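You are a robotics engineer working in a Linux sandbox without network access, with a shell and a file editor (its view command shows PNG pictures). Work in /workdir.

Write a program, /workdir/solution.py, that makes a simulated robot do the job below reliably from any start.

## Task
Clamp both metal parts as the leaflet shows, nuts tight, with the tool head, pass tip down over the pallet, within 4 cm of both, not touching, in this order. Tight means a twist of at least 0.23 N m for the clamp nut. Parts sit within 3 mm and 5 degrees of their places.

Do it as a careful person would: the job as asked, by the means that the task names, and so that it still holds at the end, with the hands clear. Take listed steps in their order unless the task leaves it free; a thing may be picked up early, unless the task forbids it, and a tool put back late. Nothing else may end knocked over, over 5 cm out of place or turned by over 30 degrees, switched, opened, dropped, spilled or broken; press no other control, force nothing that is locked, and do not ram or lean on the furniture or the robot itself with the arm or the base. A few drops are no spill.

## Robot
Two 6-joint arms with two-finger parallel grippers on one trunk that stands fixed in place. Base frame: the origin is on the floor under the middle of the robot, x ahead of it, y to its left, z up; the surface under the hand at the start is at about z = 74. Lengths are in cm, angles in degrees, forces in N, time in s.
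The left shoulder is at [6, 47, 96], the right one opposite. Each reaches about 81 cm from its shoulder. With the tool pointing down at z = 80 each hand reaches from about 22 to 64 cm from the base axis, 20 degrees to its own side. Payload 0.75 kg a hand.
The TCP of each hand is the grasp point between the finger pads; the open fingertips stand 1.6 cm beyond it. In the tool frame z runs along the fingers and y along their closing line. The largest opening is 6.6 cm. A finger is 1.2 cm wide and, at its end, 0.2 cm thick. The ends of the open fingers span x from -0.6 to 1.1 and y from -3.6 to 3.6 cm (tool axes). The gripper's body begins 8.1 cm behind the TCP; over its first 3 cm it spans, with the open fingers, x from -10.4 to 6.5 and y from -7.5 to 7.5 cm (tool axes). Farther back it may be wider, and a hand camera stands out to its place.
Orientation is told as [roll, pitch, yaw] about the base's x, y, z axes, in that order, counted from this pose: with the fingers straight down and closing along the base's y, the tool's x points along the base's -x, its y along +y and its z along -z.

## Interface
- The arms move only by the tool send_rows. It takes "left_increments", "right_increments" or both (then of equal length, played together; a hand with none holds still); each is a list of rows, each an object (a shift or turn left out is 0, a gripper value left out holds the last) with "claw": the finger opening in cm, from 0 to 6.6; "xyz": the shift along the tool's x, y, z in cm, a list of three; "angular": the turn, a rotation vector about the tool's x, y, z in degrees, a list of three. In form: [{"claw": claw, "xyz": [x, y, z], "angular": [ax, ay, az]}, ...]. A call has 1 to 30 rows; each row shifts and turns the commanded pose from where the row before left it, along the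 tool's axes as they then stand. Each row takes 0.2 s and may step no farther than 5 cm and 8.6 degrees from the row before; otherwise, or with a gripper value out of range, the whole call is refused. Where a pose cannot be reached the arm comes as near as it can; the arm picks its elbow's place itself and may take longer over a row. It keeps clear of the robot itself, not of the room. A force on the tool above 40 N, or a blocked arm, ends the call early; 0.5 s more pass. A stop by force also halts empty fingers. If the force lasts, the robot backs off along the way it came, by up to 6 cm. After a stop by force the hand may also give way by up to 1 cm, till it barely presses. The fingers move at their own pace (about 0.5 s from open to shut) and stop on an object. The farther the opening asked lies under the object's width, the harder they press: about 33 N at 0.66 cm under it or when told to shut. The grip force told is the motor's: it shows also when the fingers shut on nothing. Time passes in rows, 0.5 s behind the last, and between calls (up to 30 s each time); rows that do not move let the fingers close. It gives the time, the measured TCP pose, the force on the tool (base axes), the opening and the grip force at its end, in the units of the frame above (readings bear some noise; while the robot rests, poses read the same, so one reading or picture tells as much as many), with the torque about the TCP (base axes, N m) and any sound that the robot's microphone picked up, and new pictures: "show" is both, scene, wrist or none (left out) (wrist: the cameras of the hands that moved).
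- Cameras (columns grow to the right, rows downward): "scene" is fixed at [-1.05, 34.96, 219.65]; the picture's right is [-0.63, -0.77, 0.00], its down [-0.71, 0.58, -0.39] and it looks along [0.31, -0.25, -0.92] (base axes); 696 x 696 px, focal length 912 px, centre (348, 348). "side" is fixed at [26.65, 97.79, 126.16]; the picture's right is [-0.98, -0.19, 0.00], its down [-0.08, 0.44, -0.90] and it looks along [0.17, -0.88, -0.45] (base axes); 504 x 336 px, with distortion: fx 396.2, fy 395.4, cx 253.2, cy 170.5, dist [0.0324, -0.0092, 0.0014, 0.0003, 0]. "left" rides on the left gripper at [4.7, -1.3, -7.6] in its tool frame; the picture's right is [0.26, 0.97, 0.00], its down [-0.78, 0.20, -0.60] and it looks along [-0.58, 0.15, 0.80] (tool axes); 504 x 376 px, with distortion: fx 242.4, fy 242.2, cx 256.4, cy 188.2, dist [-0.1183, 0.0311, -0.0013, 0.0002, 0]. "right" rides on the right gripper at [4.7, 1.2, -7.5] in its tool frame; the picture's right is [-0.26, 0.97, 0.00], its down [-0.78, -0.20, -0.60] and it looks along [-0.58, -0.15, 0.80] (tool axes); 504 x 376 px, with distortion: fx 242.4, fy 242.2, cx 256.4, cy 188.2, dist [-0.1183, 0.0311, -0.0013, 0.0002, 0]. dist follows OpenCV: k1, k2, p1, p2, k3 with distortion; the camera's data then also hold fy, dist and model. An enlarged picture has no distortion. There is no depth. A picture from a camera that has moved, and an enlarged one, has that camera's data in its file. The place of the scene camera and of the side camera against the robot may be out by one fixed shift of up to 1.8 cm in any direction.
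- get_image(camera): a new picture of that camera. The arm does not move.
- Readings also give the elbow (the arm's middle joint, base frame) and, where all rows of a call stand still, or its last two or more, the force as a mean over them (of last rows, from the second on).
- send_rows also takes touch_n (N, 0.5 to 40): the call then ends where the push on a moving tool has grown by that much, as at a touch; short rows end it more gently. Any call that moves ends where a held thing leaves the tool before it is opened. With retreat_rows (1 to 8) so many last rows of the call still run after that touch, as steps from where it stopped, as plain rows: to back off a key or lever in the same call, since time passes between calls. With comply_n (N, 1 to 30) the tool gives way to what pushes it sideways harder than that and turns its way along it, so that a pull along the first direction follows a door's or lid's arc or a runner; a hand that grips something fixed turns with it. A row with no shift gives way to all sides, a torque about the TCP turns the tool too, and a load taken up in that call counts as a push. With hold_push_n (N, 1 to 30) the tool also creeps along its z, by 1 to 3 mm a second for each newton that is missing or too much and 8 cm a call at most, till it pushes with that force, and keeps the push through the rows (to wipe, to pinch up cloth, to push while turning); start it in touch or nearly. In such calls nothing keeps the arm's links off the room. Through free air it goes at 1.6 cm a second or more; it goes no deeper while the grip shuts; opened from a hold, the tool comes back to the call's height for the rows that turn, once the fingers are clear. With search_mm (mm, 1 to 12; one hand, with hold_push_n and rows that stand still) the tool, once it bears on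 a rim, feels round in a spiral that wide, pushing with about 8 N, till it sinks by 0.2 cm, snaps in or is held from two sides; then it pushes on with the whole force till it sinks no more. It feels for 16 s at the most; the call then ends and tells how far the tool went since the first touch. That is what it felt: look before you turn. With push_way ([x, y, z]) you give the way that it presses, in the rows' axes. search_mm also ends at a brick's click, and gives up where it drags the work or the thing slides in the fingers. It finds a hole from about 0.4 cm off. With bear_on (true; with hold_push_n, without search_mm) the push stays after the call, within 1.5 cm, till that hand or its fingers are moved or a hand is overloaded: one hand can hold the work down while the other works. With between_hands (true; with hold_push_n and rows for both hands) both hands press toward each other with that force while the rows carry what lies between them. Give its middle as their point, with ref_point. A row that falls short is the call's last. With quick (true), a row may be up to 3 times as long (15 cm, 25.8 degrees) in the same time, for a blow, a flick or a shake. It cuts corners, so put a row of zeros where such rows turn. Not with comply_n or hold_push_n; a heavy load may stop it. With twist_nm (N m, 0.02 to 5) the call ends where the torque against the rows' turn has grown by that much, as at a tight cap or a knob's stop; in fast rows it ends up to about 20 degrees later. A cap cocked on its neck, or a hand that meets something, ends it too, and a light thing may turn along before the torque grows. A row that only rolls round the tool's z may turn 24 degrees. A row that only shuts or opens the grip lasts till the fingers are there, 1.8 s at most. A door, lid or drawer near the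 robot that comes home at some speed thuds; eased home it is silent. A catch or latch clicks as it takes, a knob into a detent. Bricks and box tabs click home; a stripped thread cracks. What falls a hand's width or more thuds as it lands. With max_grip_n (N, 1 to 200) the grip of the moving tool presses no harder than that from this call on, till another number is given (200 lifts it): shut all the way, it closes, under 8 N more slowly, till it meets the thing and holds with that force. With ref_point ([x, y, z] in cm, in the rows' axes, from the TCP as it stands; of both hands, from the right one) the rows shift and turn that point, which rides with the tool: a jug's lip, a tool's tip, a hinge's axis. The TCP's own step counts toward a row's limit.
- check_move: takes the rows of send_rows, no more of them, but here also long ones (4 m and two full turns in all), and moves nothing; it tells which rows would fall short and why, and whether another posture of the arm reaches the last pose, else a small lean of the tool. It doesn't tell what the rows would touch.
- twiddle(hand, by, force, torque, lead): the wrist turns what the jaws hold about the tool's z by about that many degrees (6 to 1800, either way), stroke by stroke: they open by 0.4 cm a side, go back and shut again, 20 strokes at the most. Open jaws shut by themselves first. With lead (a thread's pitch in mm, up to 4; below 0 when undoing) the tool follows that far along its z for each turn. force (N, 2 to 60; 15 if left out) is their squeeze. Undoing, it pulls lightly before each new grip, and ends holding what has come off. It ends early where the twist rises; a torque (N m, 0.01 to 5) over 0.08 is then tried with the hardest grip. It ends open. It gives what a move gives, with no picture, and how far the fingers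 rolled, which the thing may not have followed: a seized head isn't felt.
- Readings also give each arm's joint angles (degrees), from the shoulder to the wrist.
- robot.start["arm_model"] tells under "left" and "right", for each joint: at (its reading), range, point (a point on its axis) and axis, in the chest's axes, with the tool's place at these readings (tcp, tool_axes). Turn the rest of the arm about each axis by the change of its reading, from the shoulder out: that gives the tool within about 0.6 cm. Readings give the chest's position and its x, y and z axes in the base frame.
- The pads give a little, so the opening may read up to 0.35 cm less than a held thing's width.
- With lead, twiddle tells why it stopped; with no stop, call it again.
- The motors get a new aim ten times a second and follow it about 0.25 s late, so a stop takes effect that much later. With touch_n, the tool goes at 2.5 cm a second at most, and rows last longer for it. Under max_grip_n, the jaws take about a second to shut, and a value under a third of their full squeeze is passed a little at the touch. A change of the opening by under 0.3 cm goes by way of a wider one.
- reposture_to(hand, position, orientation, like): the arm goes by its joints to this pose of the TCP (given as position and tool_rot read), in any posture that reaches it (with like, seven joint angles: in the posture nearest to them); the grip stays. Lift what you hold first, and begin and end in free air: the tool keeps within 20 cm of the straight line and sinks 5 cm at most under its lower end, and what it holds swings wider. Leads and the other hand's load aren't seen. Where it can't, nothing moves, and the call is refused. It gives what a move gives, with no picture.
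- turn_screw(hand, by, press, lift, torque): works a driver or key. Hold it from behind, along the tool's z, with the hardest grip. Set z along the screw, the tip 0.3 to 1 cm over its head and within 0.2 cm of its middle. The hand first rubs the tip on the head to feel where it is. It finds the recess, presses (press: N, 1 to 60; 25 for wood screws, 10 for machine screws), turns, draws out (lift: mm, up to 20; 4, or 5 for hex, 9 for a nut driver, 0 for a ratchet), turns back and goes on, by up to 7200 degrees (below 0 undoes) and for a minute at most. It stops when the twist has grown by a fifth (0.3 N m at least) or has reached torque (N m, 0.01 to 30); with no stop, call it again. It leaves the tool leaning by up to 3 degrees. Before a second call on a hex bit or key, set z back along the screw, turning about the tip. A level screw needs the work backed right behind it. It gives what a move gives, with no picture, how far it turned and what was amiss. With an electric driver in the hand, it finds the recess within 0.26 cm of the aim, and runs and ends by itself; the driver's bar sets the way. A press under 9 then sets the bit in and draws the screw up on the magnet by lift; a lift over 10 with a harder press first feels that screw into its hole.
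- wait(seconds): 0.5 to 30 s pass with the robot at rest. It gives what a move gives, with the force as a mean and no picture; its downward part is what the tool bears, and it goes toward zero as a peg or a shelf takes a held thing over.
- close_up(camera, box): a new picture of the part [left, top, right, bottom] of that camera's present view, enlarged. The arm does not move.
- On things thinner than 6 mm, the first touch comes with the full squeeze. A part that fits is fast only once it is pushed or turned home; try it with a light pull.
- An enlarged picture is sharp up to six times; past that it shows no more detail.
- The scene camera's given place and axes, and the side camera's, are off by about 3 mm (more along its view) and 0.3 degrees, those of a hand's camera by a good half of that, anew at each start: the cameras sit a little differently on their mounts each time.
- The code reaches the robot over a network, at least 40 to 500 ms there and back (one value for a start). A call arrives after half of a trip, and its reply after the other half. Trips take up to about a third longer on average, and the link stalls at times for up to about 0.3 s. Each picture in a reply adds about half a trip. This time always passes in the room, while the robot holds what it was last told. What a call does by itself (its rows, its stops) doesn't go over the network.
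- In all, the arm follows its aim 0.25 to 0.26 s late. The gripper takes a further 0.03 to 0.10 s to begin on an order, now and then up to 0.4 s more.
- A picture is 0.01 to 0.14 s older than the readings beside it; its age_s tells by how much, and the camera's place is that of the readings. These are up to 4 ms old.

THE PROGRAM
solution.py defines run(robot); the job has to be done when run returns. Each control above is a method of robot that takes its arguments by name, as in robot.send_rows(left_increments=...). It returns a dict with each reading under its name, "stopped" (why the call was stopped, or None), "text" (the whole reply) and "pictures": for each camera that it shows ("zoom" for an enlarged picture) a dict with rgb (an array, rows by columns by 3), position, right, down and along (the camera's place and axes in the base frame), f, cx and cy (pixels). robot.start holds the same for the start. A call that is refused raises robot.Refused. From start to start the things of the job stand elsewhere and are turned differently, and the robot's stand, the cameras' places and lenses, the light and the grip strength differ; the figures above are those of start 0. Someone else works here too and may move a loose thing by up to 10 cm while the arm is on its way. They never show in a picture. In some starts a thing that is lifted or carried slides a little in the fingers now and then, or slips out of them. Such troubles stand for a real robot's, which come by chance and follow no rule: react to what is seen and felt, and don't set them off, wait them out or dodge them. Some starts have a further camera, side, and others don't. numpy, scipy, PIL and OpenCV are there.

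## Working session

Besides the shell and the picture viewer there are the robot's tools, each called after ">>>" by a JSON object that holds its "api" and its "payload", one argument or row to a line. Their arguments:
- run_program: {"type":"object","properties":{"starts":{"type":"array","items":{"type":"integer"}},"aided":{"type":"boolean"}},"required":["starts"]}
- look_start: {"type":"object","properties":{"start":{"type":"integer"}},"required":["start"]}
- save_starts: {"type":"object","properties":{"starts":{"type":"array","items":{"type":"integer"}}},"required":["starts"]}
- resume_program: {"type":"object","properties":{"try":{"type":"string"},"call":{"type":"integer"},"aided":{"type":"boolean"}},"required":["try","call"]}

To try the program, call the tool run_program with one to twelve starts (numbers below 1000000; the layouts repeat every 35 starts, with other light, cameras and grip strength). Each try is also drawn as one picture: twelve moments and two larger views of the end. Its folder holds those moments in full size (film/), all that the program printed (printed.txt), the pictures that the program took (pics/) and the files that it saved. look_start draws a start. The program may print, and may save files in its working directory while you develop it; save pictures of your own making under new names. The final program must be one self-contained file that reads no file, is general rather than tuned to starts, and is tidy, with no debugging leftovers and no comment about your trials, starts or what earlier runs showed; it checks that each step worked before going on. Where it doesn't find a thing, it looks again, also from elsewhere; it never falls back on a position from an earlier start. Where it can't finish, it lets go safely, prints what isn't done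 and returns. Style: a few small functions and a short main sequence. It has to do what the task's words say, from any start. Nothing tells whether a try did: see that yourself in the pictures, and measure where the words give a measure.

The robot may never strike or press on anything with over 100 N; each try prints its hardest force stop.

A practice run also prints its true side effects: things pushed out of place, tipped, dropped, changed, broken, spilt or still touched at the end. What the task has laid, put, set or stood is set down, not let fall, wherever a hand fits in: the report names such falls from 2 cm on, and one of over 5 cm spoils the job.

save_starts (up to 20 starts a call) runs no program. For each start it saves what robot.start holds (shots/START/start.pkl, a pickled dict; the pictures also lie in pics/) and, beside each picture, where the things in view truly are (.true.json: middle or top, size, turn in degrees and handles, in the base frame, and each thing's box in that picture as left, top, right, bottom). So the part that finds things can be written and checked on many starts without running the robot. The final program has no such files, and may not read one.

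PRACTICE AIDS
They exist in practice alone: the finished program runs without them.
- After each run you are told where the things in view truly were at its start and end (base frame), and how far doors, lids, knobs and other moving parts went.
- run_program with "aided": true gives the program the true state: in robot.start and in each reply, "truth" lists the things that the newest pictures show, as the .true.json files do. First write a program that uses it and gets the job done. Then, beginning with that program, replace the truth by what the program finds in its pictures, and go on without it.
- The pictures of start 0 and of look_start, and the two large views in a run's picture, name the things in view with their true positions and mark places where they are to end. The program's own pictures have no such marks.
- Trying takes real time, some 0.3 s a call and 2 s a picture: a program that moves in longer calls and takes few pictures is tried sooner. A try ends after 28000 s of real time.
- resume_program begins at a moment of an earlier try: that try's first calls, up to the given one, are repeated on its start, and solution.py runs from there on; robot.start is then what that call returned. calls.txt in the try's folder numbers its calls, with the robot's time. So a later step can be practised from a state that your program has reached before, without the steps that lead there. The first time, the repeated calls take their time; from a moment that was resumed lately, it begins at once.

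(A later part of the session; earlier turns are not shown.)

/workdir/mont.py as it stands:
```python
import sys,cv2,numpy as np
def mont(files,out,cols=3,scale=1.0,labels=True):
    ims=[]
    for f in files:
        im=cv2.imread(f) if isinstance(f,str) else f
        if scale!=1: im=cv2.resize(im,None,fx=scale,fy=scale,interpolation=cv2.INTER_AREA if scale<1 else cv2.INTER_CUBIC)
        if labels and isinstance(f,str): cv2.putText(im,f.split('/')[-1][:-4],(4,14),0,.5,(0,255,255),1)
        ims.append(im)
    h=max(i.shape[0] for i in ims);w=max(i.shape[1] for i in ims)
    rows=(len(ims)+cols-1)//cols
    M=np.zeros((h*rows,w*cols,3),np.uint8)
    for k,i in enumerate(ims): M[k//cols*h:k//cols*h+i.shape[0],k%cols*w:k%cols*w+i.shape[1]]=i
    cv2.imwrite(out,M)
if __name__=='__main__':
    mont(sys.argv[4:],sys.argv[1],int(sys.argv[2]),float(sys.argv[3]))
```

```bash
cd /workdir; sed -n '/^\[4[6-9][0-9] /,/^\[61[0-9] /p' runs/018_start34/log.txt | cut -c1-190 | head -150
```

```text
[461 775s] held long strap 0.67 0.67 156 [ 0.02 -0.00  0.03] [ 0.01 -0.89  0.02]  #200
[462 775s] pallet left 0.82 290 [-0.02 -0.00 -0.01] [-0.12  0.13 -0.06] #201
[464 779s] held long strap 0.69 0.69 156 [-0.00  0.00  0.01] [ 0.01 -0.17 -0.04]  #202
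[465 779s] pallet left 0.88 100 [ 0.02 -0.04  0.01] [-0.17  0.12  0.03] #203
[465 779s] lined [-0.34  0.08  4.23] [0.33 0.42 0.09]
[467 782s] held long strap 0.70 0.70 156 [-0.00  0.00  0.01] [-0.00 -0.06 -0.04]  #204
[468 782s] pallet left 0.88 100 [-0.02  0.00  0.02] [-0.10  0.06 -0.02] #205
[468 782s] lined [0.07 0.03 3.92] [0.27 0.16 0.19]
[468 782s]   low [0.07 0.03 3.92] 0.02
[469 785s]   low [ 0.08 -0.01  3.49] 0.04
[470 786s]   low [-0.16  0.24  3.12] -0.33
[471 788s]   low [-0.05  0.05  3.04] -0.21
[472 789s]   low [0.02 0.02 2.81] -0.24
[473 790s]   low [ 0.11 -0.05  2.80] -0.05
[474 792s]   low [-0.05  0.14  2.38] -0.27
[475 793s]   low [ 0.08 -0.17  2.14] -0.06
[476 794s]   low [-0.08  0.06  1.51] -0.24
[477 796s]   low [-0.02  0.08  1.10] -0.19
[478 797s]   low [ 0.08 -0.19  0.62] -0.23
[479 798s]   low [-0.06  0.17  0.32] -0.32
[480 800s]   low [0.04 0.00 0.30] -0.33
[481 801s]   low [0.02 0.02 0.13] -0.30
[482 801s] held long strap 0.69 0.69 153 [ 0.00  0.00 -0.02] [0.05 0.10 0.22]  #206
[482 801s] LOWERED long strap [0.00 0.03 0.17] [0.52 1.15 0.01] [-8.9, 9.7, 2.7]
[485 806s] pallet left 0.83 130 [ 0.03  0.01 -0.07] [ 0.29 -0.12  0.01] #207
[486 806s] thing long strap 0.77 165 [ 0.12 -0.15 -0.08] [ -3.03  -2.79 -12.59] #208
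[486 806s] thing long strap 0.22 181 [-0.08 -0.12 -0.01] [-1.00 -0.47 -8.74] #209
[486 806s] thing long strap 0.18 138 [ 0.09 -0.09  0.68] [-1.79 -0.50 -2.03] #210
[486 806s] SEATED long strap 0.77 [ 0.13  0.23 -0.10] [  2.91  -2.91 -12.59]
[488 809s] pallet left 0.85 171 [ 0.03  0.00 -0.06] [-0.01 -0.08  0.02] #211
[489 809s] thing long strap 0.73 151 [ 0.09 -0.06 -0.05] [  1.14  -0.71 -12.31] #212
[489 809s] thing long strap 0.70 151 [ 0.09 -0.07 -1.46] [  0.92  -0.86 -12.25] #213
[489 809s] thing long strap 0.25 138 [ 0.15 -0.24 -0.59] [ 1.14 -1.25 -7.30] #214
[489 809s] SEATED long strap 0.73 [ 0.08  0.21 -0.04] [  0.67   1.17 -12.31]
[491 815s] pallet left 0.88 145 [-0.05  0.06 -0.11] [ 0.10  0.00 -0.02] #215
[492 815s] thing long strap 0.74 171 [ 0.07 -0.13 -0.01] [ -0.15  -1.01 -12.18] #216
[492 815s] thing long strap 0.73 184 [ 0.06 -0.14 -1.54] [ -2.20  -0.84 -12.39] #217
[492 815s] thing long strap 0.20 165 [-0.39 -0.09  0.24] [-1.47 -2.35 -4.46] #218
[492 815s] SEATED long strap 0.74 [ 0.14  0.19 -0.01] [  1.02  -0.11 -12.18]
[492 815s] PLAN long strap [42.57 10.06 77.62] 0.64 0.31 left 7.57 None
[494 823s] thing long strap 0.71 183 [-0.02 -0.12  1.28] [-0.97  0.22 -0.16] #219
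[494 823s] thing long strap 0.55 180 [0.07 0.22 1.25] [ 4.28 -1.54  0.10] #220
[494 823s] PLAN long strap [42.55  9.95 77.68] 0.64 0.33 left 8.56 None
[496 827s] thing long strap 0.74 184 [0.03 0.15 1.24] [-0.61  0.67  0.08] #221
[496 827s] thing long strap 0.51 174 [0.03 0.13 0.85] [6.60 3.50 0.32] #222
[496 827s] PLAN long strap [42.59 10.11 77.72] 0.64 0.34 left 9.27 None
[498 831s] thing long strap 0.64 173 [-0.07 -0.26  1.04] [-6.47  2.05 -0.08] #223
[498 831s] thing long strap 0.64 178 [0.02 0.07 1.10] [ 8.42 -1.71  0.08] #224
[500 834s] thing long strap 0.67 184 [0.05 0.25 0.15] [ 5.97 -2.25  0.06] #225
[504 841s] settled [-0.14  0.14 -0.43] [0.42 0.44 0.05] 
[504 841s] TROUBLE the hand does not get at the long strap
[504 841s] PLAN long strap [ 58.99 -39.40  74.65] 0.63 7.06 right 16.11 [29.30 -3.52 74.00]
[507 854s] thing long strap 0.67 170 [-0.36 -0.06 -0.27] [-3.98  8.07  0.39] #226
[507 854s] thing long strap 0.66 170 [-0.37  0.09 -0.49] [1.12 7.62 0.14] #227
[507 854s] FACE True
[509 857s] thing long strap 0.69 170 [-0.03 -0.05 -0.13] [-0.83 -0.50 -0.03] #228
[514 865s] settled [0.07 0.03 0.30] [ 0.22  0.24 -0.10] TOUCH
[515 867s] gripped 2.35 2.40 33.00
[517 870s] held long strap 0.71 0.71 137 [ 0.04 -0.00 -0.12] [ 0.08  0.44 -0.17]  #229
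[519 876s] held long strap 0.76 0.76 137 [-0.00 -0.01 -0.01] [ 0.18  0.36 -0.34]  #230
[521 879s] held long strap 0.79 0.79 139 [-0.00 -0.01  0.00] [0.11 0.10 0.09]  #231
[521 879s]   low [-0.02 -0.08  0.85] -0.05
[522 881s]   low [-0.01  0.01  0.48] 0.03
[523 883s]   low [-0.02 -0.02 -0.04] -0.04
[524 884s]   low [-0.01  0.05 -0.17] 0.28
[525 885s]   low [-0.03  0.09 -0.39] 0.39
[526 887s]   low [-0.04  0.11 -0.39] 0.58
[527 888s]   low [-0.02  0.10 -0.39] 0.78
[528 889s]   low [ 0.00  0.13 -0.40] 0.97
[528 889s] down [ 0.00  0.13 -0.40] [ 0.60 -0.32 -0.10]
[532 894s] thing long strap 0.86 170 [ 0.02 -0.15 -0.28] [-0.15 -0.84 -0.48] #232
[532 894s] thing long strap 0.74 170 [-0.04 -0.01 -0.43] [-1.16 -1.74 -0.46] #233
[532 894s] FACE True
[532 894s] PLAN long strap [29.02 -3.02 74.64] 0.63 0.10 left 1.25 None
[535 908s] thing long strap 0.67 178 [ 0.17 -0.28 -0.05] [-6.43 -0.31  0.31] #234
[535 908s] thing long strap 0.61 166 [ 0.16 -0.28 -0.14] [-6.00  0.11  0.31] #235
[535 908s] FACE True
[537 910s] thing long strap 0.74 134 [ 0.14 -0.05 -0.21] [ 6.83 -0.14 -0.09] #236
[541 917s] settled [ 0.01  0.16 -0.07] [ 0.19  0.70 -0.22] 
[542 919s] gripped 2.35 2.40 33.30
[544 921s] held long strap 0.71 0.71 116 [ 0.01  0.01 -0.13] [ 0.16  0.77 -0.21]  #237
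[546 925s] held long strap 0.77 0.77 156 [ 0.12 -0.00 -0.04] [ 0.14 -0.99  0.07]  #238
[547 925s] pallet left 0.82 271 [ 0.03 -0.01  0.01] [-0.12  0.04 -0.02] #239
[549 929s] held long strap 0.75 0.75 157 [-0.00  0.00  0.01] [ 0.07 -0.06 -0.05]  #240
[550 929s] pallet left 0.89 96 [-0.01 -0.01 -0.02] [0.02 0.14 0.01] #241
[550 929s] lined [-0.10 -0.10  5.16] [-0.53 -0.58 -0.29]
[552 932s] held long strap 0.70 0.70 156 [ 0.00 -0.00 -0.00] [-0.01  0.00  0.05]  #242
[553 932s] pallet left 0.91 99 [-0.03 -0.01  0.01] [-0.03 -0.07 -0.03] #243
[553 932s] lined [0.10 0.12 3.97] [ 0.03 -0.21  0.04]
[553 932s]   low [0.10 0.12 3.97] -0.02
[554 935s]   low [-0.04  0.11  3.40] -0.13
[555 936s]   low [-0.03 -0.01  3.21] -0.32
[556 938s]   low [0.01 0.07 3.09] -0.24
[557 939s]   low [0.03 0.07 2.84] -0.29
[558 940s]   low [-0.05  0.09  2.44] -0.49
[559 942s]   low [-0.08 -0.03  2.13] -0.35
[560 943s]   low [0.07 0.00 1.49] -0.54
[561 944s]   low [ 0.09 -0.03  1.22] -0.36
[562 946s]   low [ 0.08 -0.03  1.17] 0.04
[563 947s]   low [ 0.12 -0.07  1.15] 0.47
[564 949s]   low [ 0.12 -0.15  1.13] 0.89
[565 950s]   low [ 0.08 -0.14  1.15] 0.90
[566 951s]   low [-0.05  0.10  1.16] 0.90
[567 953s]   low [-0.02  0.11  1.14] 0.89
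[568 954s]   low [0.10 0.01 1.12] 0.88
[569 955s]   low [ 0.10 -0.01  1.12] 0.88
[570 957s]   low [ 0.09 -0.03  1.13] 0.89
[571 958s]   low [ 0.05 -0.02  1.14] 0.89
[572 959s]   low [ 0.02 -0.03  1.14] 0.89
[573 959s] held long strap 0.69 0.69 154 [ 0.02 -0.01 -0.10] [-0.02  0.02  0.21]  #244
[573 959s] LOWERED long strap [-0.03  0.04  1.25] [-0.04  1.70 -0.40] [2.4, -0.1, 9.4]
[573 959s] MISSED
[576 964s] held long strap 0.74 0.74 155 [-0.01  0.01  0.08] [ 0.01 -0.28 -0.21]  #245
[577 964s] pallet left 0.81 271 [0.02 0.02 0.01] [ 0.02 -0.04  0.01] #246
[579 968s] held long strap 0.71 0.71 157 [-0.00  0.00  0.01] [ 0.03  0.01 -0.07]  #247
[580 968s] pallet left 0.90 97 [-0.01 -0.02  0.00] [-0.08  0.13 -0.01] #248
[580 968s] lined [-0.15  0.00  4.94] [-0.31 -0.25 -0.06]
[582 971s] held long strap 0.70 0.70 156 [-0.00 -0.00  0.00] [-0.05 -0.04  0.05]  #249
[583 971s] pallet left 0.89 94 [-0.03 -0.01 -0.00] [-0.00 -0.01  0.02] #250
[583 971s] lined [0.19 0.02 4.18] [-0.45 -0.58  0.10]
[583 971s]   low [0.19 0.02 4.18] -0.05
[584 974s]   low [0.03 0.19 3.51] -0.26
[585 975s]   low [-0.18  0.04  3.45] -0.32
[586 977s]   low [ 0.09 -0.03  3.37] -0.40
[587 978s]   low [-0.12  0.06  3.33] -0.44
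[588 979s]   low [ 0.09 -0.05  3.22] -0.35
[589 981s]   low [0.08 0.01 3.12] -0.25
[590 982s]   low [-0.07  0.02  2.88] -0.29
[591 983s]   low [-0.01  0.03  2.65] -0.32
[592 985s]   low [ 0.05 -0.06  2.37] -0.25
[593 986s]   low [-0.04  0.10  1.78] -0.40
[594 988s]   low [-0.04  0.14  1.24] -0.49
[595 989s]   low [ 0.13 -0.11  1.18] -0.10
[596 990s]   low [ 0.13 -0.11  1.17] 0.34
[597 992s]   low [ 0.13 -0.12  1.16] 0.77
[598 993s]   low [ 0.13 -0.13  1.16] 1.21
[599 994s]   low [ 0.13 -0.13  1.16] 1.20
[600 996s]   low [-0.05  0.14  1.20] 1.23
[601 997s]   low [-0.04  0.15  1.19] 1.23
[602 998s]   low [0.02 0.09 1.14] 1.19
[603 1000s]   low [ 0.12 -0.06  1.17] 1.22
[604 1001s]   low [ 0.10 -0.08  1.17] 1.22
[605 1002s]   low [ 0.06 -0.05  1.18] 1.22
[606 1004s]   low [ 0.05 -0.05  1.14] 1.18
[607 1004s] held long strap 0.70 0.70 155 [ 0.02 -0.01 -0.10] [0.01 0.20 0.31]  #251
[607 1004s] LOWERED long strap [-0.01 -0.00  1.26] [ 0.30  1.56 -0.34] [5.6, -4.2, 14.4]
[607 1004s] MISSED
[610 1008s] held long strap 0.72 0.72 155 [-0.01  0.01  0.09] [-0.00 -0.43 -0.21]  #252
```

View /workdir/runs/018_start41/film.png

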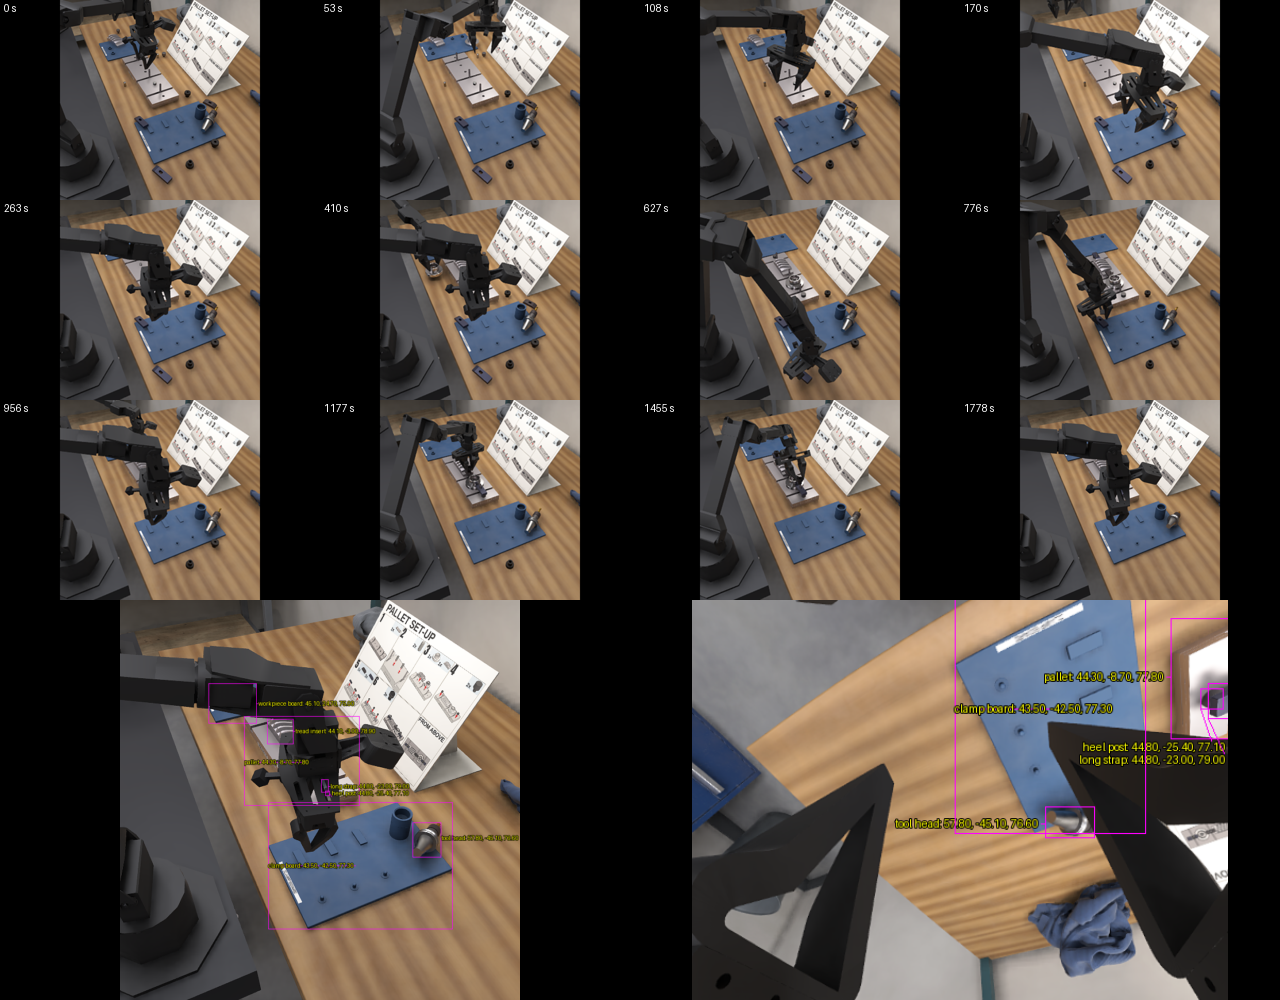

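```bash
cd /workdir; grep -E "NUT|TWIST" runs/018_start41/log.txt; cat src/f_bench.py src/i_plan.py
```

```text
[708 1071s] TWIST 0.39
[713 1076s] NUT 0.57 [-0.10 -0.00  0.20] #274
[857 1368s] TWIST 0.42
[862 1372s] NUT 0.54 [-0.10 -0.04  0.20] #292
[1020 1687s] TWIST 0.45
[1025 1691s] NUT 0.61 [-0.08 -0.03  0.10] #316


# ---------------------------------------------------------------- the bench and moving over it

GRID = stack(np.arange(15, 100, 0.5)[:, None], np.arange(-80, 80, 0.5)[None], TABLE + BOARD / 2)


def on_grid(chart, points):
    """The values that a chart of GRID has at these points."""
    cells = np.clip(np.rint(2 * (points - GRID[0, 0])[..., :2]), 0, np.array(chart.shape) - 1).astype(int)
    return chart[cells[..., 0], cells[..., 1]]


class Relief:
    """The height of what stands on the table: finely for the fingers, and with more room for the rest."""
    CORNER, STEP, CELLS = np.array([10.0, -85.0]), 0.25, np.array([380, 680])

    def __init__(self, placed):
        self.height = np.full(self.CELLS, TABLE, np.float32)
        for shape, place in placed:
            for corners, planes in zip(shape.corners, shape.solids):
                self.add(apply(place, corners), planes @ inverse(place))
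        self.fine, self.wide = (cv2.dilate(self.height, cv2.getStructuringElement(cv2.MORPH_ELLIPSE, (n, n)))
                                for n in (3, 11))
        self.sure = cv2.erode(self.height, np.ones((5, 5)))

    def add(self, corners, planes):
        low, high = self.cell(corners.min(0)), self.cell(corners.max(0)) + 1
        xs, ys = (self.CORNER[k] + self.STEP * np.arange(low[k], high[k]) for k in (0, 1))
        rest = stack(xs[:, None], ys[None], 1) @ planes[:, [0, 1, 3]].T - 0.08
        ups = planes[:, 2]
        top = np.min(-rest[..., ups > 0.05] / ups[ups > 0.05], -1, initial=corners[:, 2].max())
        inside = (rest + top[..., None] * ups < 0.01).all(-1)
        patch = self.height[low[0]:high[0], low[1]:high[1]]
        patch[inside] = np.maximum(patch, top)[inside]

    def cell(self, points):
        return np.clip(np.rint((points[..., :2] - self.CORNER) / self.STEP).astype(int), 0, self.CELLS - 1)

    def level(self, point):
        """The height of the table or the board under a point."""
        return min(self.height[tuple(self.cell(point))], TABLE + BOARD)

    def over(self, points, layer):
        cells = self.cell(points)
        return points[..., 2] - layer[cells[..., 0], cells[..., 1]]

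    def settling(self, points):
        """How far these points have to rise so that they neither float nor lie in the ground."""
        ground = np.minimum([self.sure, self.wide], TABLE + DECK)
        return np.clip(0, *(-self.over(points, layer).min() for layer in ground))

    def clearance(self, tools, width):
        """How far the hand stands over what is under it."""
        return np.minimum(self.over(apply(tools, finger_points(width)), self.fine).min(-1),
                          self.over(apply(tools, body_points(width)), self.wide).min(-1) - 0.7)


def round_section(width, back, count):
    corners = finger_section(width, back)
    return np.linspace(corners, np.roll(corners, 1, axis=1), count, endpoint=False).reshape(-1, 3)


def finger_points(width):
    return np.vstack([round_section(width, back, 2 + (back > 2)) for back in (0, 0.5, 1.1, 1.8, 2.6, 3.5)])


def body_points(width):
    blocks = [(np.linspace(-2, 3.5, 3), np.linspace(-7.5, 7.5, 8), (-8.1,)), ((5, 6.5), (-3, -1, 1, 3), (-7.2, -10)),
              (np.linspace(-11, -4, 4), np.linspace(-4, 4, 5), (-10.2,)), ((-11, 4), (-4, 0, 4), (-14.2, -19))]
    return np.vstack([round_section(width, back, 2) for back in (5, 7)]
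                     + [list(itertools.product(*block)) for block in blocks])


class Bench:
    """All that is known: the arms, the pallet's pose, the fixtures as shapes with poses, and the things.

    floor is the fixtures' relief; table and bare chart the table's top and where that was seen bare; misses
    are the tool's poses in which a grasp failed, fallen the kinds of which one got out of a hand, and homes the
    poses from which the first of each kind was taken.
    """

    def __init__(self, arms):
        self.arms, self.pallet, self.floor = arms, None, None
        self.fixtures, self.things, self.misses, self.fallen, self.homes = [], [], [], set(), {}
        self.table, self.bare = np.zeros(GRID.shape[:2], np.uint8), np.zeros(GRID.shape[:2], bool)

    def loose(self, kind=None):
        return [thing for thing in self.things if kind in (None, thing.kind) and thing.place is not None and not thing.fitted]

    def placed(self, *without):
        return self.fixtures + [(thing.kind.shape, thing.place) for thing in self.things
                                if thing not in without and thing.place is not None]

    def blockers(self, margin, *without):
        return [(shape, place, margin) for shape, place in self.placed(*without) if shape is not PLATE]

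    def relief(self, *without):
        return Relief(self.placed(*without))

    def move_pallet(self, place):
        """Take in that the pallet, with all that is fitted to it, stands about there."""
        place = pose((*spot(place)[:2], TABLE)) @ turn(z=heading(axis(place, 0)))
        for thing in self.things:
            if thing.fitted:
                thing.place = place @ inverse(self.pallet) @ thing.place
        self.fixtures = [(PALLET, place)] + self.fixtures[1:]
        self.pallet, self.floor = place, Relief(self.fixtures)


def frame(centre, radius):
    """Points that frame a ball in a picture."""
    return centre + radius * np.vstack([np.eye(3), -np.eye(3)])


def stance(arm, point, lean=0.0, twist=0.0):
    """The tool at a point, pointing down but for its lean away from the shoulder."""
    point = np.asarray(point, float)
    return pose(point) @ turn(z=heading(point - arm.shoulder)) @ turn(y=180 - lean) @ turn(z=twist)


def strain(arm, tools, weight=0.0):
    """How awkward these poses are for the arm: nothing in the middle of its ranges, infinite out of them."""
    reads = arm.misreading.reading(tools, 1)
    joints = arm.joints(reads)
    room = np.minimum(joints - LIMITS[:, 0], LIMITS[:, 1] - joints) / (10, 12, 10, 40, 22, 40)
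    spare = SPAN - 0.4 * weight - length(apply(reads, (0, 0, -WRIST)) - arm.shoulder)
    rear = apply(tools, [(0, 0, -WRIST), (-10, 0, -12), (6, 0, -9), (0, -7, -9), (0, 7, -9)])[..., 0].min(-1)
    room = np.concatenate([room, stack(spare / 4.5, (rear - TRUNK) / 3)], -1)
    cramp = np.maximum(1 - room, 0)
    burden = 40 * np.maximum(effort(joints, weight) - 0.98, 0)
    return np.where(room.min(-1) > 0, np.sum(cramp ** 2 + 7 * cramp ** 6, -1) + burden, np.inf)


def line(start, end, step):
    count = int(max(distance(start, end) / step, turn_between(start, end) / (2.2 * step))) + 1
    return blend(start, end, np.arange(1, count + 1) / count)


def raised(tool, height):
    return shift(z=max(0.0, height - tool[2, 3])) @ tool


def way_to(arm, goal, relief, points):
    """Readings on the way up, across and down to a goal, just high enough for these points of the tool to pass."""
    start, end = arm.read, arm.misreading.reading(goal)
    lowest = TABLE + 6.5 * (length((spot(end) - spot(start))[:2]) > 6)
    for height in np.arange(min(start[2, 3], end[2, 3]), 118, 1.0):
        first, last = raised(start, height), raised(end, height)
        probe = arm.misreading.true(arm.swing(first, last, 1.5))
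        swept = apply(probe, points)
        if relief.over(swept, relief.wide).min() > 1.2 and swept[..., 2].min() > lowest:
            up = [*line(start, first, 3), first] if distance(start, first) > 0.1 else []
            down = [last, *line(last, end, 2.5)] if distance(last, end) > 0.1 else []
            return up, [*arm.swing(first, last), *down]
    raise Failed('there is no free way for the hand')


def folds(arm):
    """Changes of the joints below the shoulder that ease its load. The best come first, the elbow lifting if it can."""
    now = arm.joints(arm.read)
    for bends in (range(-35, 0, 5), range(0, 41, 5)):
        changes = np.array(list(itertools.product([0], [0], bends, range(-80, 81, 20), range(0, 101, 10),
                                                  range(-120, 121, 40))))
        changes = changes[((now + changes > LIMITS[:, 0]) & (now + changes < LIMITS[:, 1]))[:, 2:].all(1)]
        ends = now + changes
        tilts = angle(axis(inverse(tool_at(arm.shoulder, ends)), 2), axis(inverse(arm.read), 2))
        loads = effort(ends, arm.weight)
        costs = 100 * np.maximum(loads - 0.97, 0) + length(changes) / 100 + tilts / 60 + np.maximum(48 - ends[:, 2], 0) / 10
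        yield from (changes[k] for k in np.argsort(costs)[:800] if loads[k] < 1.05)


def draw_in(arm, relief, points):
    """Fold the hand in, clear of all, till the shoulder can lift its load, and lift it."""
    now, shares = arm.joints(arm.read), np.arange(1, 17) / 16
    least = np.minimum(relief.over(apply(arm.tool, points), relief.wide).min() - 0.3 + 8 * shares, 1.5)
    for change in folds(arm):
        path = now + change * np.minimum(np.outer(shares, (1, 1, 2, 1, 1, 1)), 1)
        probe = arm.misreading.true(tool_at(arm.shoulder, path))
        if (relief.over(apply(probe, points), relief.wide).min(-1) > least).all():
            lifts = np.linspace((0, -3, 0, 0, 0, 0), (0, -12, 0, 0, 0, 0), 4)
            lifts = np.vstack([lifts, lifts[-1] + np.linspace((0, -3, 5, 0, 0, 0), (0, -12, 20, 0, 0, 0), 4)])
            note('DRAW IN', now, change, effort(now, arm.weight), effort(now + change, arm.weight))
            arm.follow(tool_at(arm.shoulder, np.vstack([path, path[-1] + lifts])), spare=False)
            return
    note('DRAW IN none')


def travel(arm, goal, relief, load=np.zeros((0, 3)), claw=None):
    """Go to the goal over all that stands on the way, with a load's points in the hand or the fingers set anew."""
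    width = arm.width
    points = np.vstack([finger_points(max(width, claw or 0)), body_points(max(width, claw or 0)), load])
    for _ in range(3):
        up, onward = way_to(arm, goal, relief, points)
        if not arm.can_spare(up + onward):
            draw_in(arm, relief, points)
            up, onward = way_to(arm, goal, relief, points)
        if up and claw is not None and abs(claw - arm.width) > 0.2:
            stopped = arm.follow(up) or arm.follow(onward, claw)
        else:
            stopped = arm.follow(up + onward, claw, arm.can_spare(up + onward))
        if len(load) and abs(arm.width - width) > 0.45:
            raise Failed('the load slipped out')
        if not stopped:
            return
        easier = stance(arm, arm.shoulder + 45 * unit((spot(arm.read) - arm.shoulder) * (2, 1, 0)))
        arm.follow(line(arm.read, pose(3 * UP + 2 * unit(spot(easier) - spot(arm.read))) @ arm.read, 1.0))
    raise Failed(f'the {arm.side} arm is stopped on its way')


def glide(arm, goal, step=0.6, claw=None):
    """Go straight to a goal close by."""
    if arm.follow(line(arm.read, arm.misreading.reading(goal), step), claw):
        rise(arm, 2.5)
        raise Failed(f'the {arm.side} hand is stopped')


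def rise(arm, way, claw=None):
    """Draw the hand off upwards."""
    goal = backed_off(arm.read, way)
    for _ in range(3):
        if not arm.follow(line(arm.read, goal, 1.0), claw):
            return


def backed_off(tool, way):
    """The tool moved up by this way, square to the line that the fingers close on."""
    across = axis(tool, 1)
    return pose(way * unit(UP - across * across[2])) @ tool


def settle(arm, goal, point):
    """Come down to a goal in small steps, or till the hand touches. Tells how far a point of the tool is then off."""
    glide(arm, backed_off(goal, 0.7))
    for gap in (0.25, 0, 0):
        arm.nudge(backed_off(goal, gap), apply(arm.tool, point))
        miss, touches = apply(arm.tool, point) - apply(goal, point), arm.push() > 0.55
        if touches:
            arm.relax()
        if touches or length(miss[:2]) < 0.07 and miss[2] < 0.12:
            break
    note('settled', miss, turn_of(arm.tool @ inverse(goal)), 'TOUCH' if touches else '')
    return length(miss)


def park(bench, arm):
    goal = stance(arm, (28, 52 * arm.sign, 100))
    if distance(arm.tool, goal) > 5:
        travel(arm, goal, bench.relief())


def take_turn(bench, arm):
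    """Get the other arm out of this one's way."""
    for other in bench.arms:
        if other is not arm and other.tool[1, 3] * other.sign < 42:
            park(bench, other)


def viewpoint(arm, point, reach, relief, twist=None, lean=None):
    """A pose from which the camera sees the point past the fingers, from this far and as steeply as it can."""
    leans, twists = (grid.ravel() for grid in np.meshgrid(np.arange(-25, 56, 5.0), np.arange(-135, 136, 15.0)))
    ray = arm.mount[:3, :3] @ unit([0, -0.45, 1])
    tools = stance(arm, point, leans, twists) @ pose(-spot(arm.mount) - reach * ray)
    cost = angle(tools[:, :3, :3] @ ray, -UP) / 20 if lean is None else np.abs(leans - lean) / 10
    cost += np.abs(twists - 15 * arm.sign) / 150 if twist is None else np.abs(twists - twist) / 20
    room = relief.over(apply(tools, np.vstack([finger_points(OPEN), body_points(OPEN)])), relief.wide).min(-1)
    cost += strain(arm, tools) + np.where(room > 2, 0, np.inf)
    return tools[cost.argmin()] if np.isfinite(cost.min()) else None


# ---------------------------------------------------------------- choosing hands, grasps and stops on the way

MOVE_COST = 3.0


def tool_costs(arm, kind, tools, widths, relief, headroom=4.0, most_lean=63, most_slope=100, easy_slope=100):
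    """How bad each of these poses is for taking or leaving a thing, with a straight rise above it."""
    costs = np.full(len(tools), np.inf)
    lean, slant = angle(axis(tools, 2), -UP), np.abs(90 - angle(axis(tools, 1), UP))
    span = length(apply(tools, (0, 0, -WRIST)) - arm.shoulder)
    sight = angle(tools[:, :3, :3] @ unit(PINCH - spot(arm.mount)), -UP)
    chosen = np.flatnonzero((lean < most_lean) & (slant < 41) & (sight < most_slope) & (span < SPAN + 2))
    if not len(chosen):
        return costs
    costs[chosen] = np.maximum(*(strain(arm, shift(z=z) @ tools[chosen], kind.weight) for z in (0, headroom)))
    costs += (lean / 32) ** 2 + (slant / 14) ** 2 + (np.maximum(sight - 35, 0) / 40) ** 2
    costs += np.clip((sight - easy_slope) / 4, 0, 3.5) ** 2
    for width in np.unique(widths):
        chosen = np.flatnonzero(np.isfinite(costs) & (widths == width))
        tight, wide = (relief.clearance(tools[chosen], min(width + more, OPEN)) for more in (0.6, 1.8))
        room = relief.over(apply(tools[chosen], body_points(width)), relief.wide).min(-1)
        costs[chosen] += np.select([(tight < -0.6) | (room < 0.4), tight < 0], [np.inf, 4 - 40 * tight]) + 1.5 * (wide < 0)
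        costs[chosen] += np.clip(2.2 - room, 0, 2) ** 2 + np.abs(arm.joints(tools[chosen])[:, 5]) / 600
    return costs


@dataclass
class Goal:
    """The poses that a thing is to be brought to in one grasp, with the free way up from them, and how far the
    fingers and the camera may point away from straight down there, and the camera with a good view."""
    places: list
    headroom: float = 4.0
    most_lean: float = 63
    most_slope: float = 100
    easy_slope: float = 100


def leaving_costs(bench, kind, goal, relief):
    """For each arm and grasp: the least cost of holding the thing at the goal."""
    widths = np.repeat(kind.widths, len(kind.symmetries))
    holds = (kind.symmetries @ kind.grasps[:, None]).reshape(-1, 4, 4)
    limits = goal.headroom, goal.most_lean, goal.most_slope, goal.easy_slope
    costs = [np.max([tool_costs(arm, kind, place @ holds, widths, relief, *limits) for place in goal.places], 0)
             for arm in bench.arms]
    return np.reshape(costs, (-1, len(kind.symmetries))).min(1)


def taking_costs(bench, thing, relief):
    """For each arm and grasp: the least cost of taking the thing where it lies, and the tool's pose for that."""
    kind = thing.kind
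    tools = thing.place @ kind.symmetries @ kind.grasps[:, None, None] @ SLANTED[:, None]
    tools = tools.reshape(len(kind.grasps), -1, 4, 4)
    widths = np.repeat(kind.widths, tools.shape[1])
    costs = np.repeat(kind.costs, len(kind.symmetries), 1)
    for missed in bench.misses:
        if length(spot(missed) - thing.middle) < kind.radius + 3:
            costs += 3 * np.exp(-(turn_between(missed, tools) / 30) ** 2 - (distance(missed, tools) / 2) ** 2)
    costs = np.vstack([costs + tool_costs(arm, kind, tools.reshape(-1, 4, 4), widths, relief).reshape(costs.shape)
                       for arm in bench.arms])
    return costs.min(1), tools[np.arange(len(costs)) % len(tools), costs.argmin(1)]


def free_spots(bench, relief, radius, middle=(38, 0), count=10):
    """Roomy spots on the table or on a board, first those near the middle."""
    cells = np.stack(np.meshgrid(*map(np.arange, relief.CELLS), indexing='ij'), -1)
    points = np.dstack([relief.CORNER + relief.STEP * cells, relief.height])
    bare = on_grid(cv2.morphologyEx(bench.bare.astype(np.uint8), cv2.MORPH_CLOSE, np.ones((7, 7))) & bench.table, points)
    flats = (bare & (np.abs(relief.height - level) < 0.2) for level in (TABLE, TABLE + BOARD))
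    room = sum(cv2.distanceTransform(flat, cv2.DIST_L2, 5) for flat in flats)[::2, ::2].ravel() * relief.STEP
    points = points[::2, ::2].reshape(-1, 3)
    worth = np.minimum(room - radius, 3) - length((points[:, :2] - middle) * (0.12, 0.2))
    worth[(room < radius + 0.8) | (points[:, 0] > 64) | (np.abs(points[:, 1]) > 60)] = -np.inf
    spots = []
    while len(spots) < count and np.isfinite(worth.max()):
        spots.append(points[worth.argmax()])
        worth[length(points - spots[-1]) < 3.5 + len(spots)] = -np.inf
    return spots


def stopovers(bench, kind, relief, rests, *where):
    """Poses in which the thing can be put down to be taken up anew."""
    return [pose(point) @ turn(z=yaw) @ rest for point in free_spots(bench, relief, min(kind.radius, 5), *where)
            for rest in rests for yaw in kind.yaws(rest)[::2]
            if relief.over(apply(pose(point) @ turn(z=yaw) @ rest, kind.points), relief.wide).min() > -0.1]


@dataclass
class Move:
    """One move of a thing: the arm, the tool's pose for taking, and the width that it grips.

    It ends at the goal, unless it has a stopover, or motions by which the thing is only drawn along the ground.
    """
    cost: float
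    arm: Arm
    tool: np.ndarray
    width: float
    stopover: np.ndarray = None
    motions: np.ndarray = None


def cheapest(bench, kind, costs, tools, targets=None):
    """The best of the moves that are listed for each arm and grasp."""
    best = costs.argmin()
    arm, grasp = divmod(best, len(kind.grasps))
    return Move(costs[best], bench.arms[arm], tools[best], kind.widths[grasp], targets and targets[best])


def costs_at(bench, kind, poses, relief, most_lean=63):
    """For each of these poses, and each arm and grasp: the cost of holding the thing there."""
    costs = [leaving_costs(bench, kind, Goal([place], most_lean=most_lean), relief) for place in poses]
    return np.reshape(costs, (-1, 2 * len(kind.grasps)))


def plan_move(bench, thing, goal):
    """The first carry of the cheapest series that brings the thing to the goal, or a strap onto its underside."""
    kind, relief = thing.kind, bench.relief(thing)
    thing.place = shift(z=bench.floor.settling(apply(thing.place, kind.points))) @ thing.place
    taking, tools = taking_costs(bench, thing, relief)
    upright = (thing.place @ kind.symmetries)[:, 2, 2].max() > 0.8
    onward, targets = leaving_costs(bench, kind, goal, relief), [None] * len(taking)
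    rests = kind.rests[:1] if upright else kind.rests
    tips = stopovers(bench, kind, relief, kind.tips(thing.place)) if isinstance(kind, Strap) and not upright else []
    if tips:
        costs = costs_at(bench, kind, tips, relief, 72)
        onward, targets, rests = costs.min(0), [tips[k] for k in costs.argmin(0)], kind.odd_rests
    if (taking + onward).min() > MOVE_COST + taking.min() + onward.min():
        poses = stopovers(bench, kind, relief, rests)
        costs = costs_at(bench, kind, poses, relief)
        for _ in range(3 if poses else 0):
            via = costs + (costs + np.tile(kind.costs[:, 0], 2) + onward).min(1)[:, None] + MOVE_COST
            targets = [poses[k] if better else old
                       for k, better, old in zip(via.argmin(0), via.min(0) < onward, targets)]
            onward = np.minimum(onward, via.min(0))
    return cheapest(bench, kind, taking + onward, tools, targets)


def seat_goal(bench, seat):
    return Goal([bench.pallet @ seat.place], seat.entry + 3, 47, 100, 48 if seat.kind in (INSERT, HUB) else 56)


def pass_goal(bench, places=PASS):
    return Goal([bench.pallet @ place for place in places], 3, 85, 68)
```

```bash
cd /workdir; python3 mont.py /tmp/v34.png 3 0.9 runs/018_start34/dbg/{205,206,208,212,216,225}.jpg; ls runs/018_start34/dbg | head -3
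```

```text
001.jpg
001.pkl
002.jpg
```

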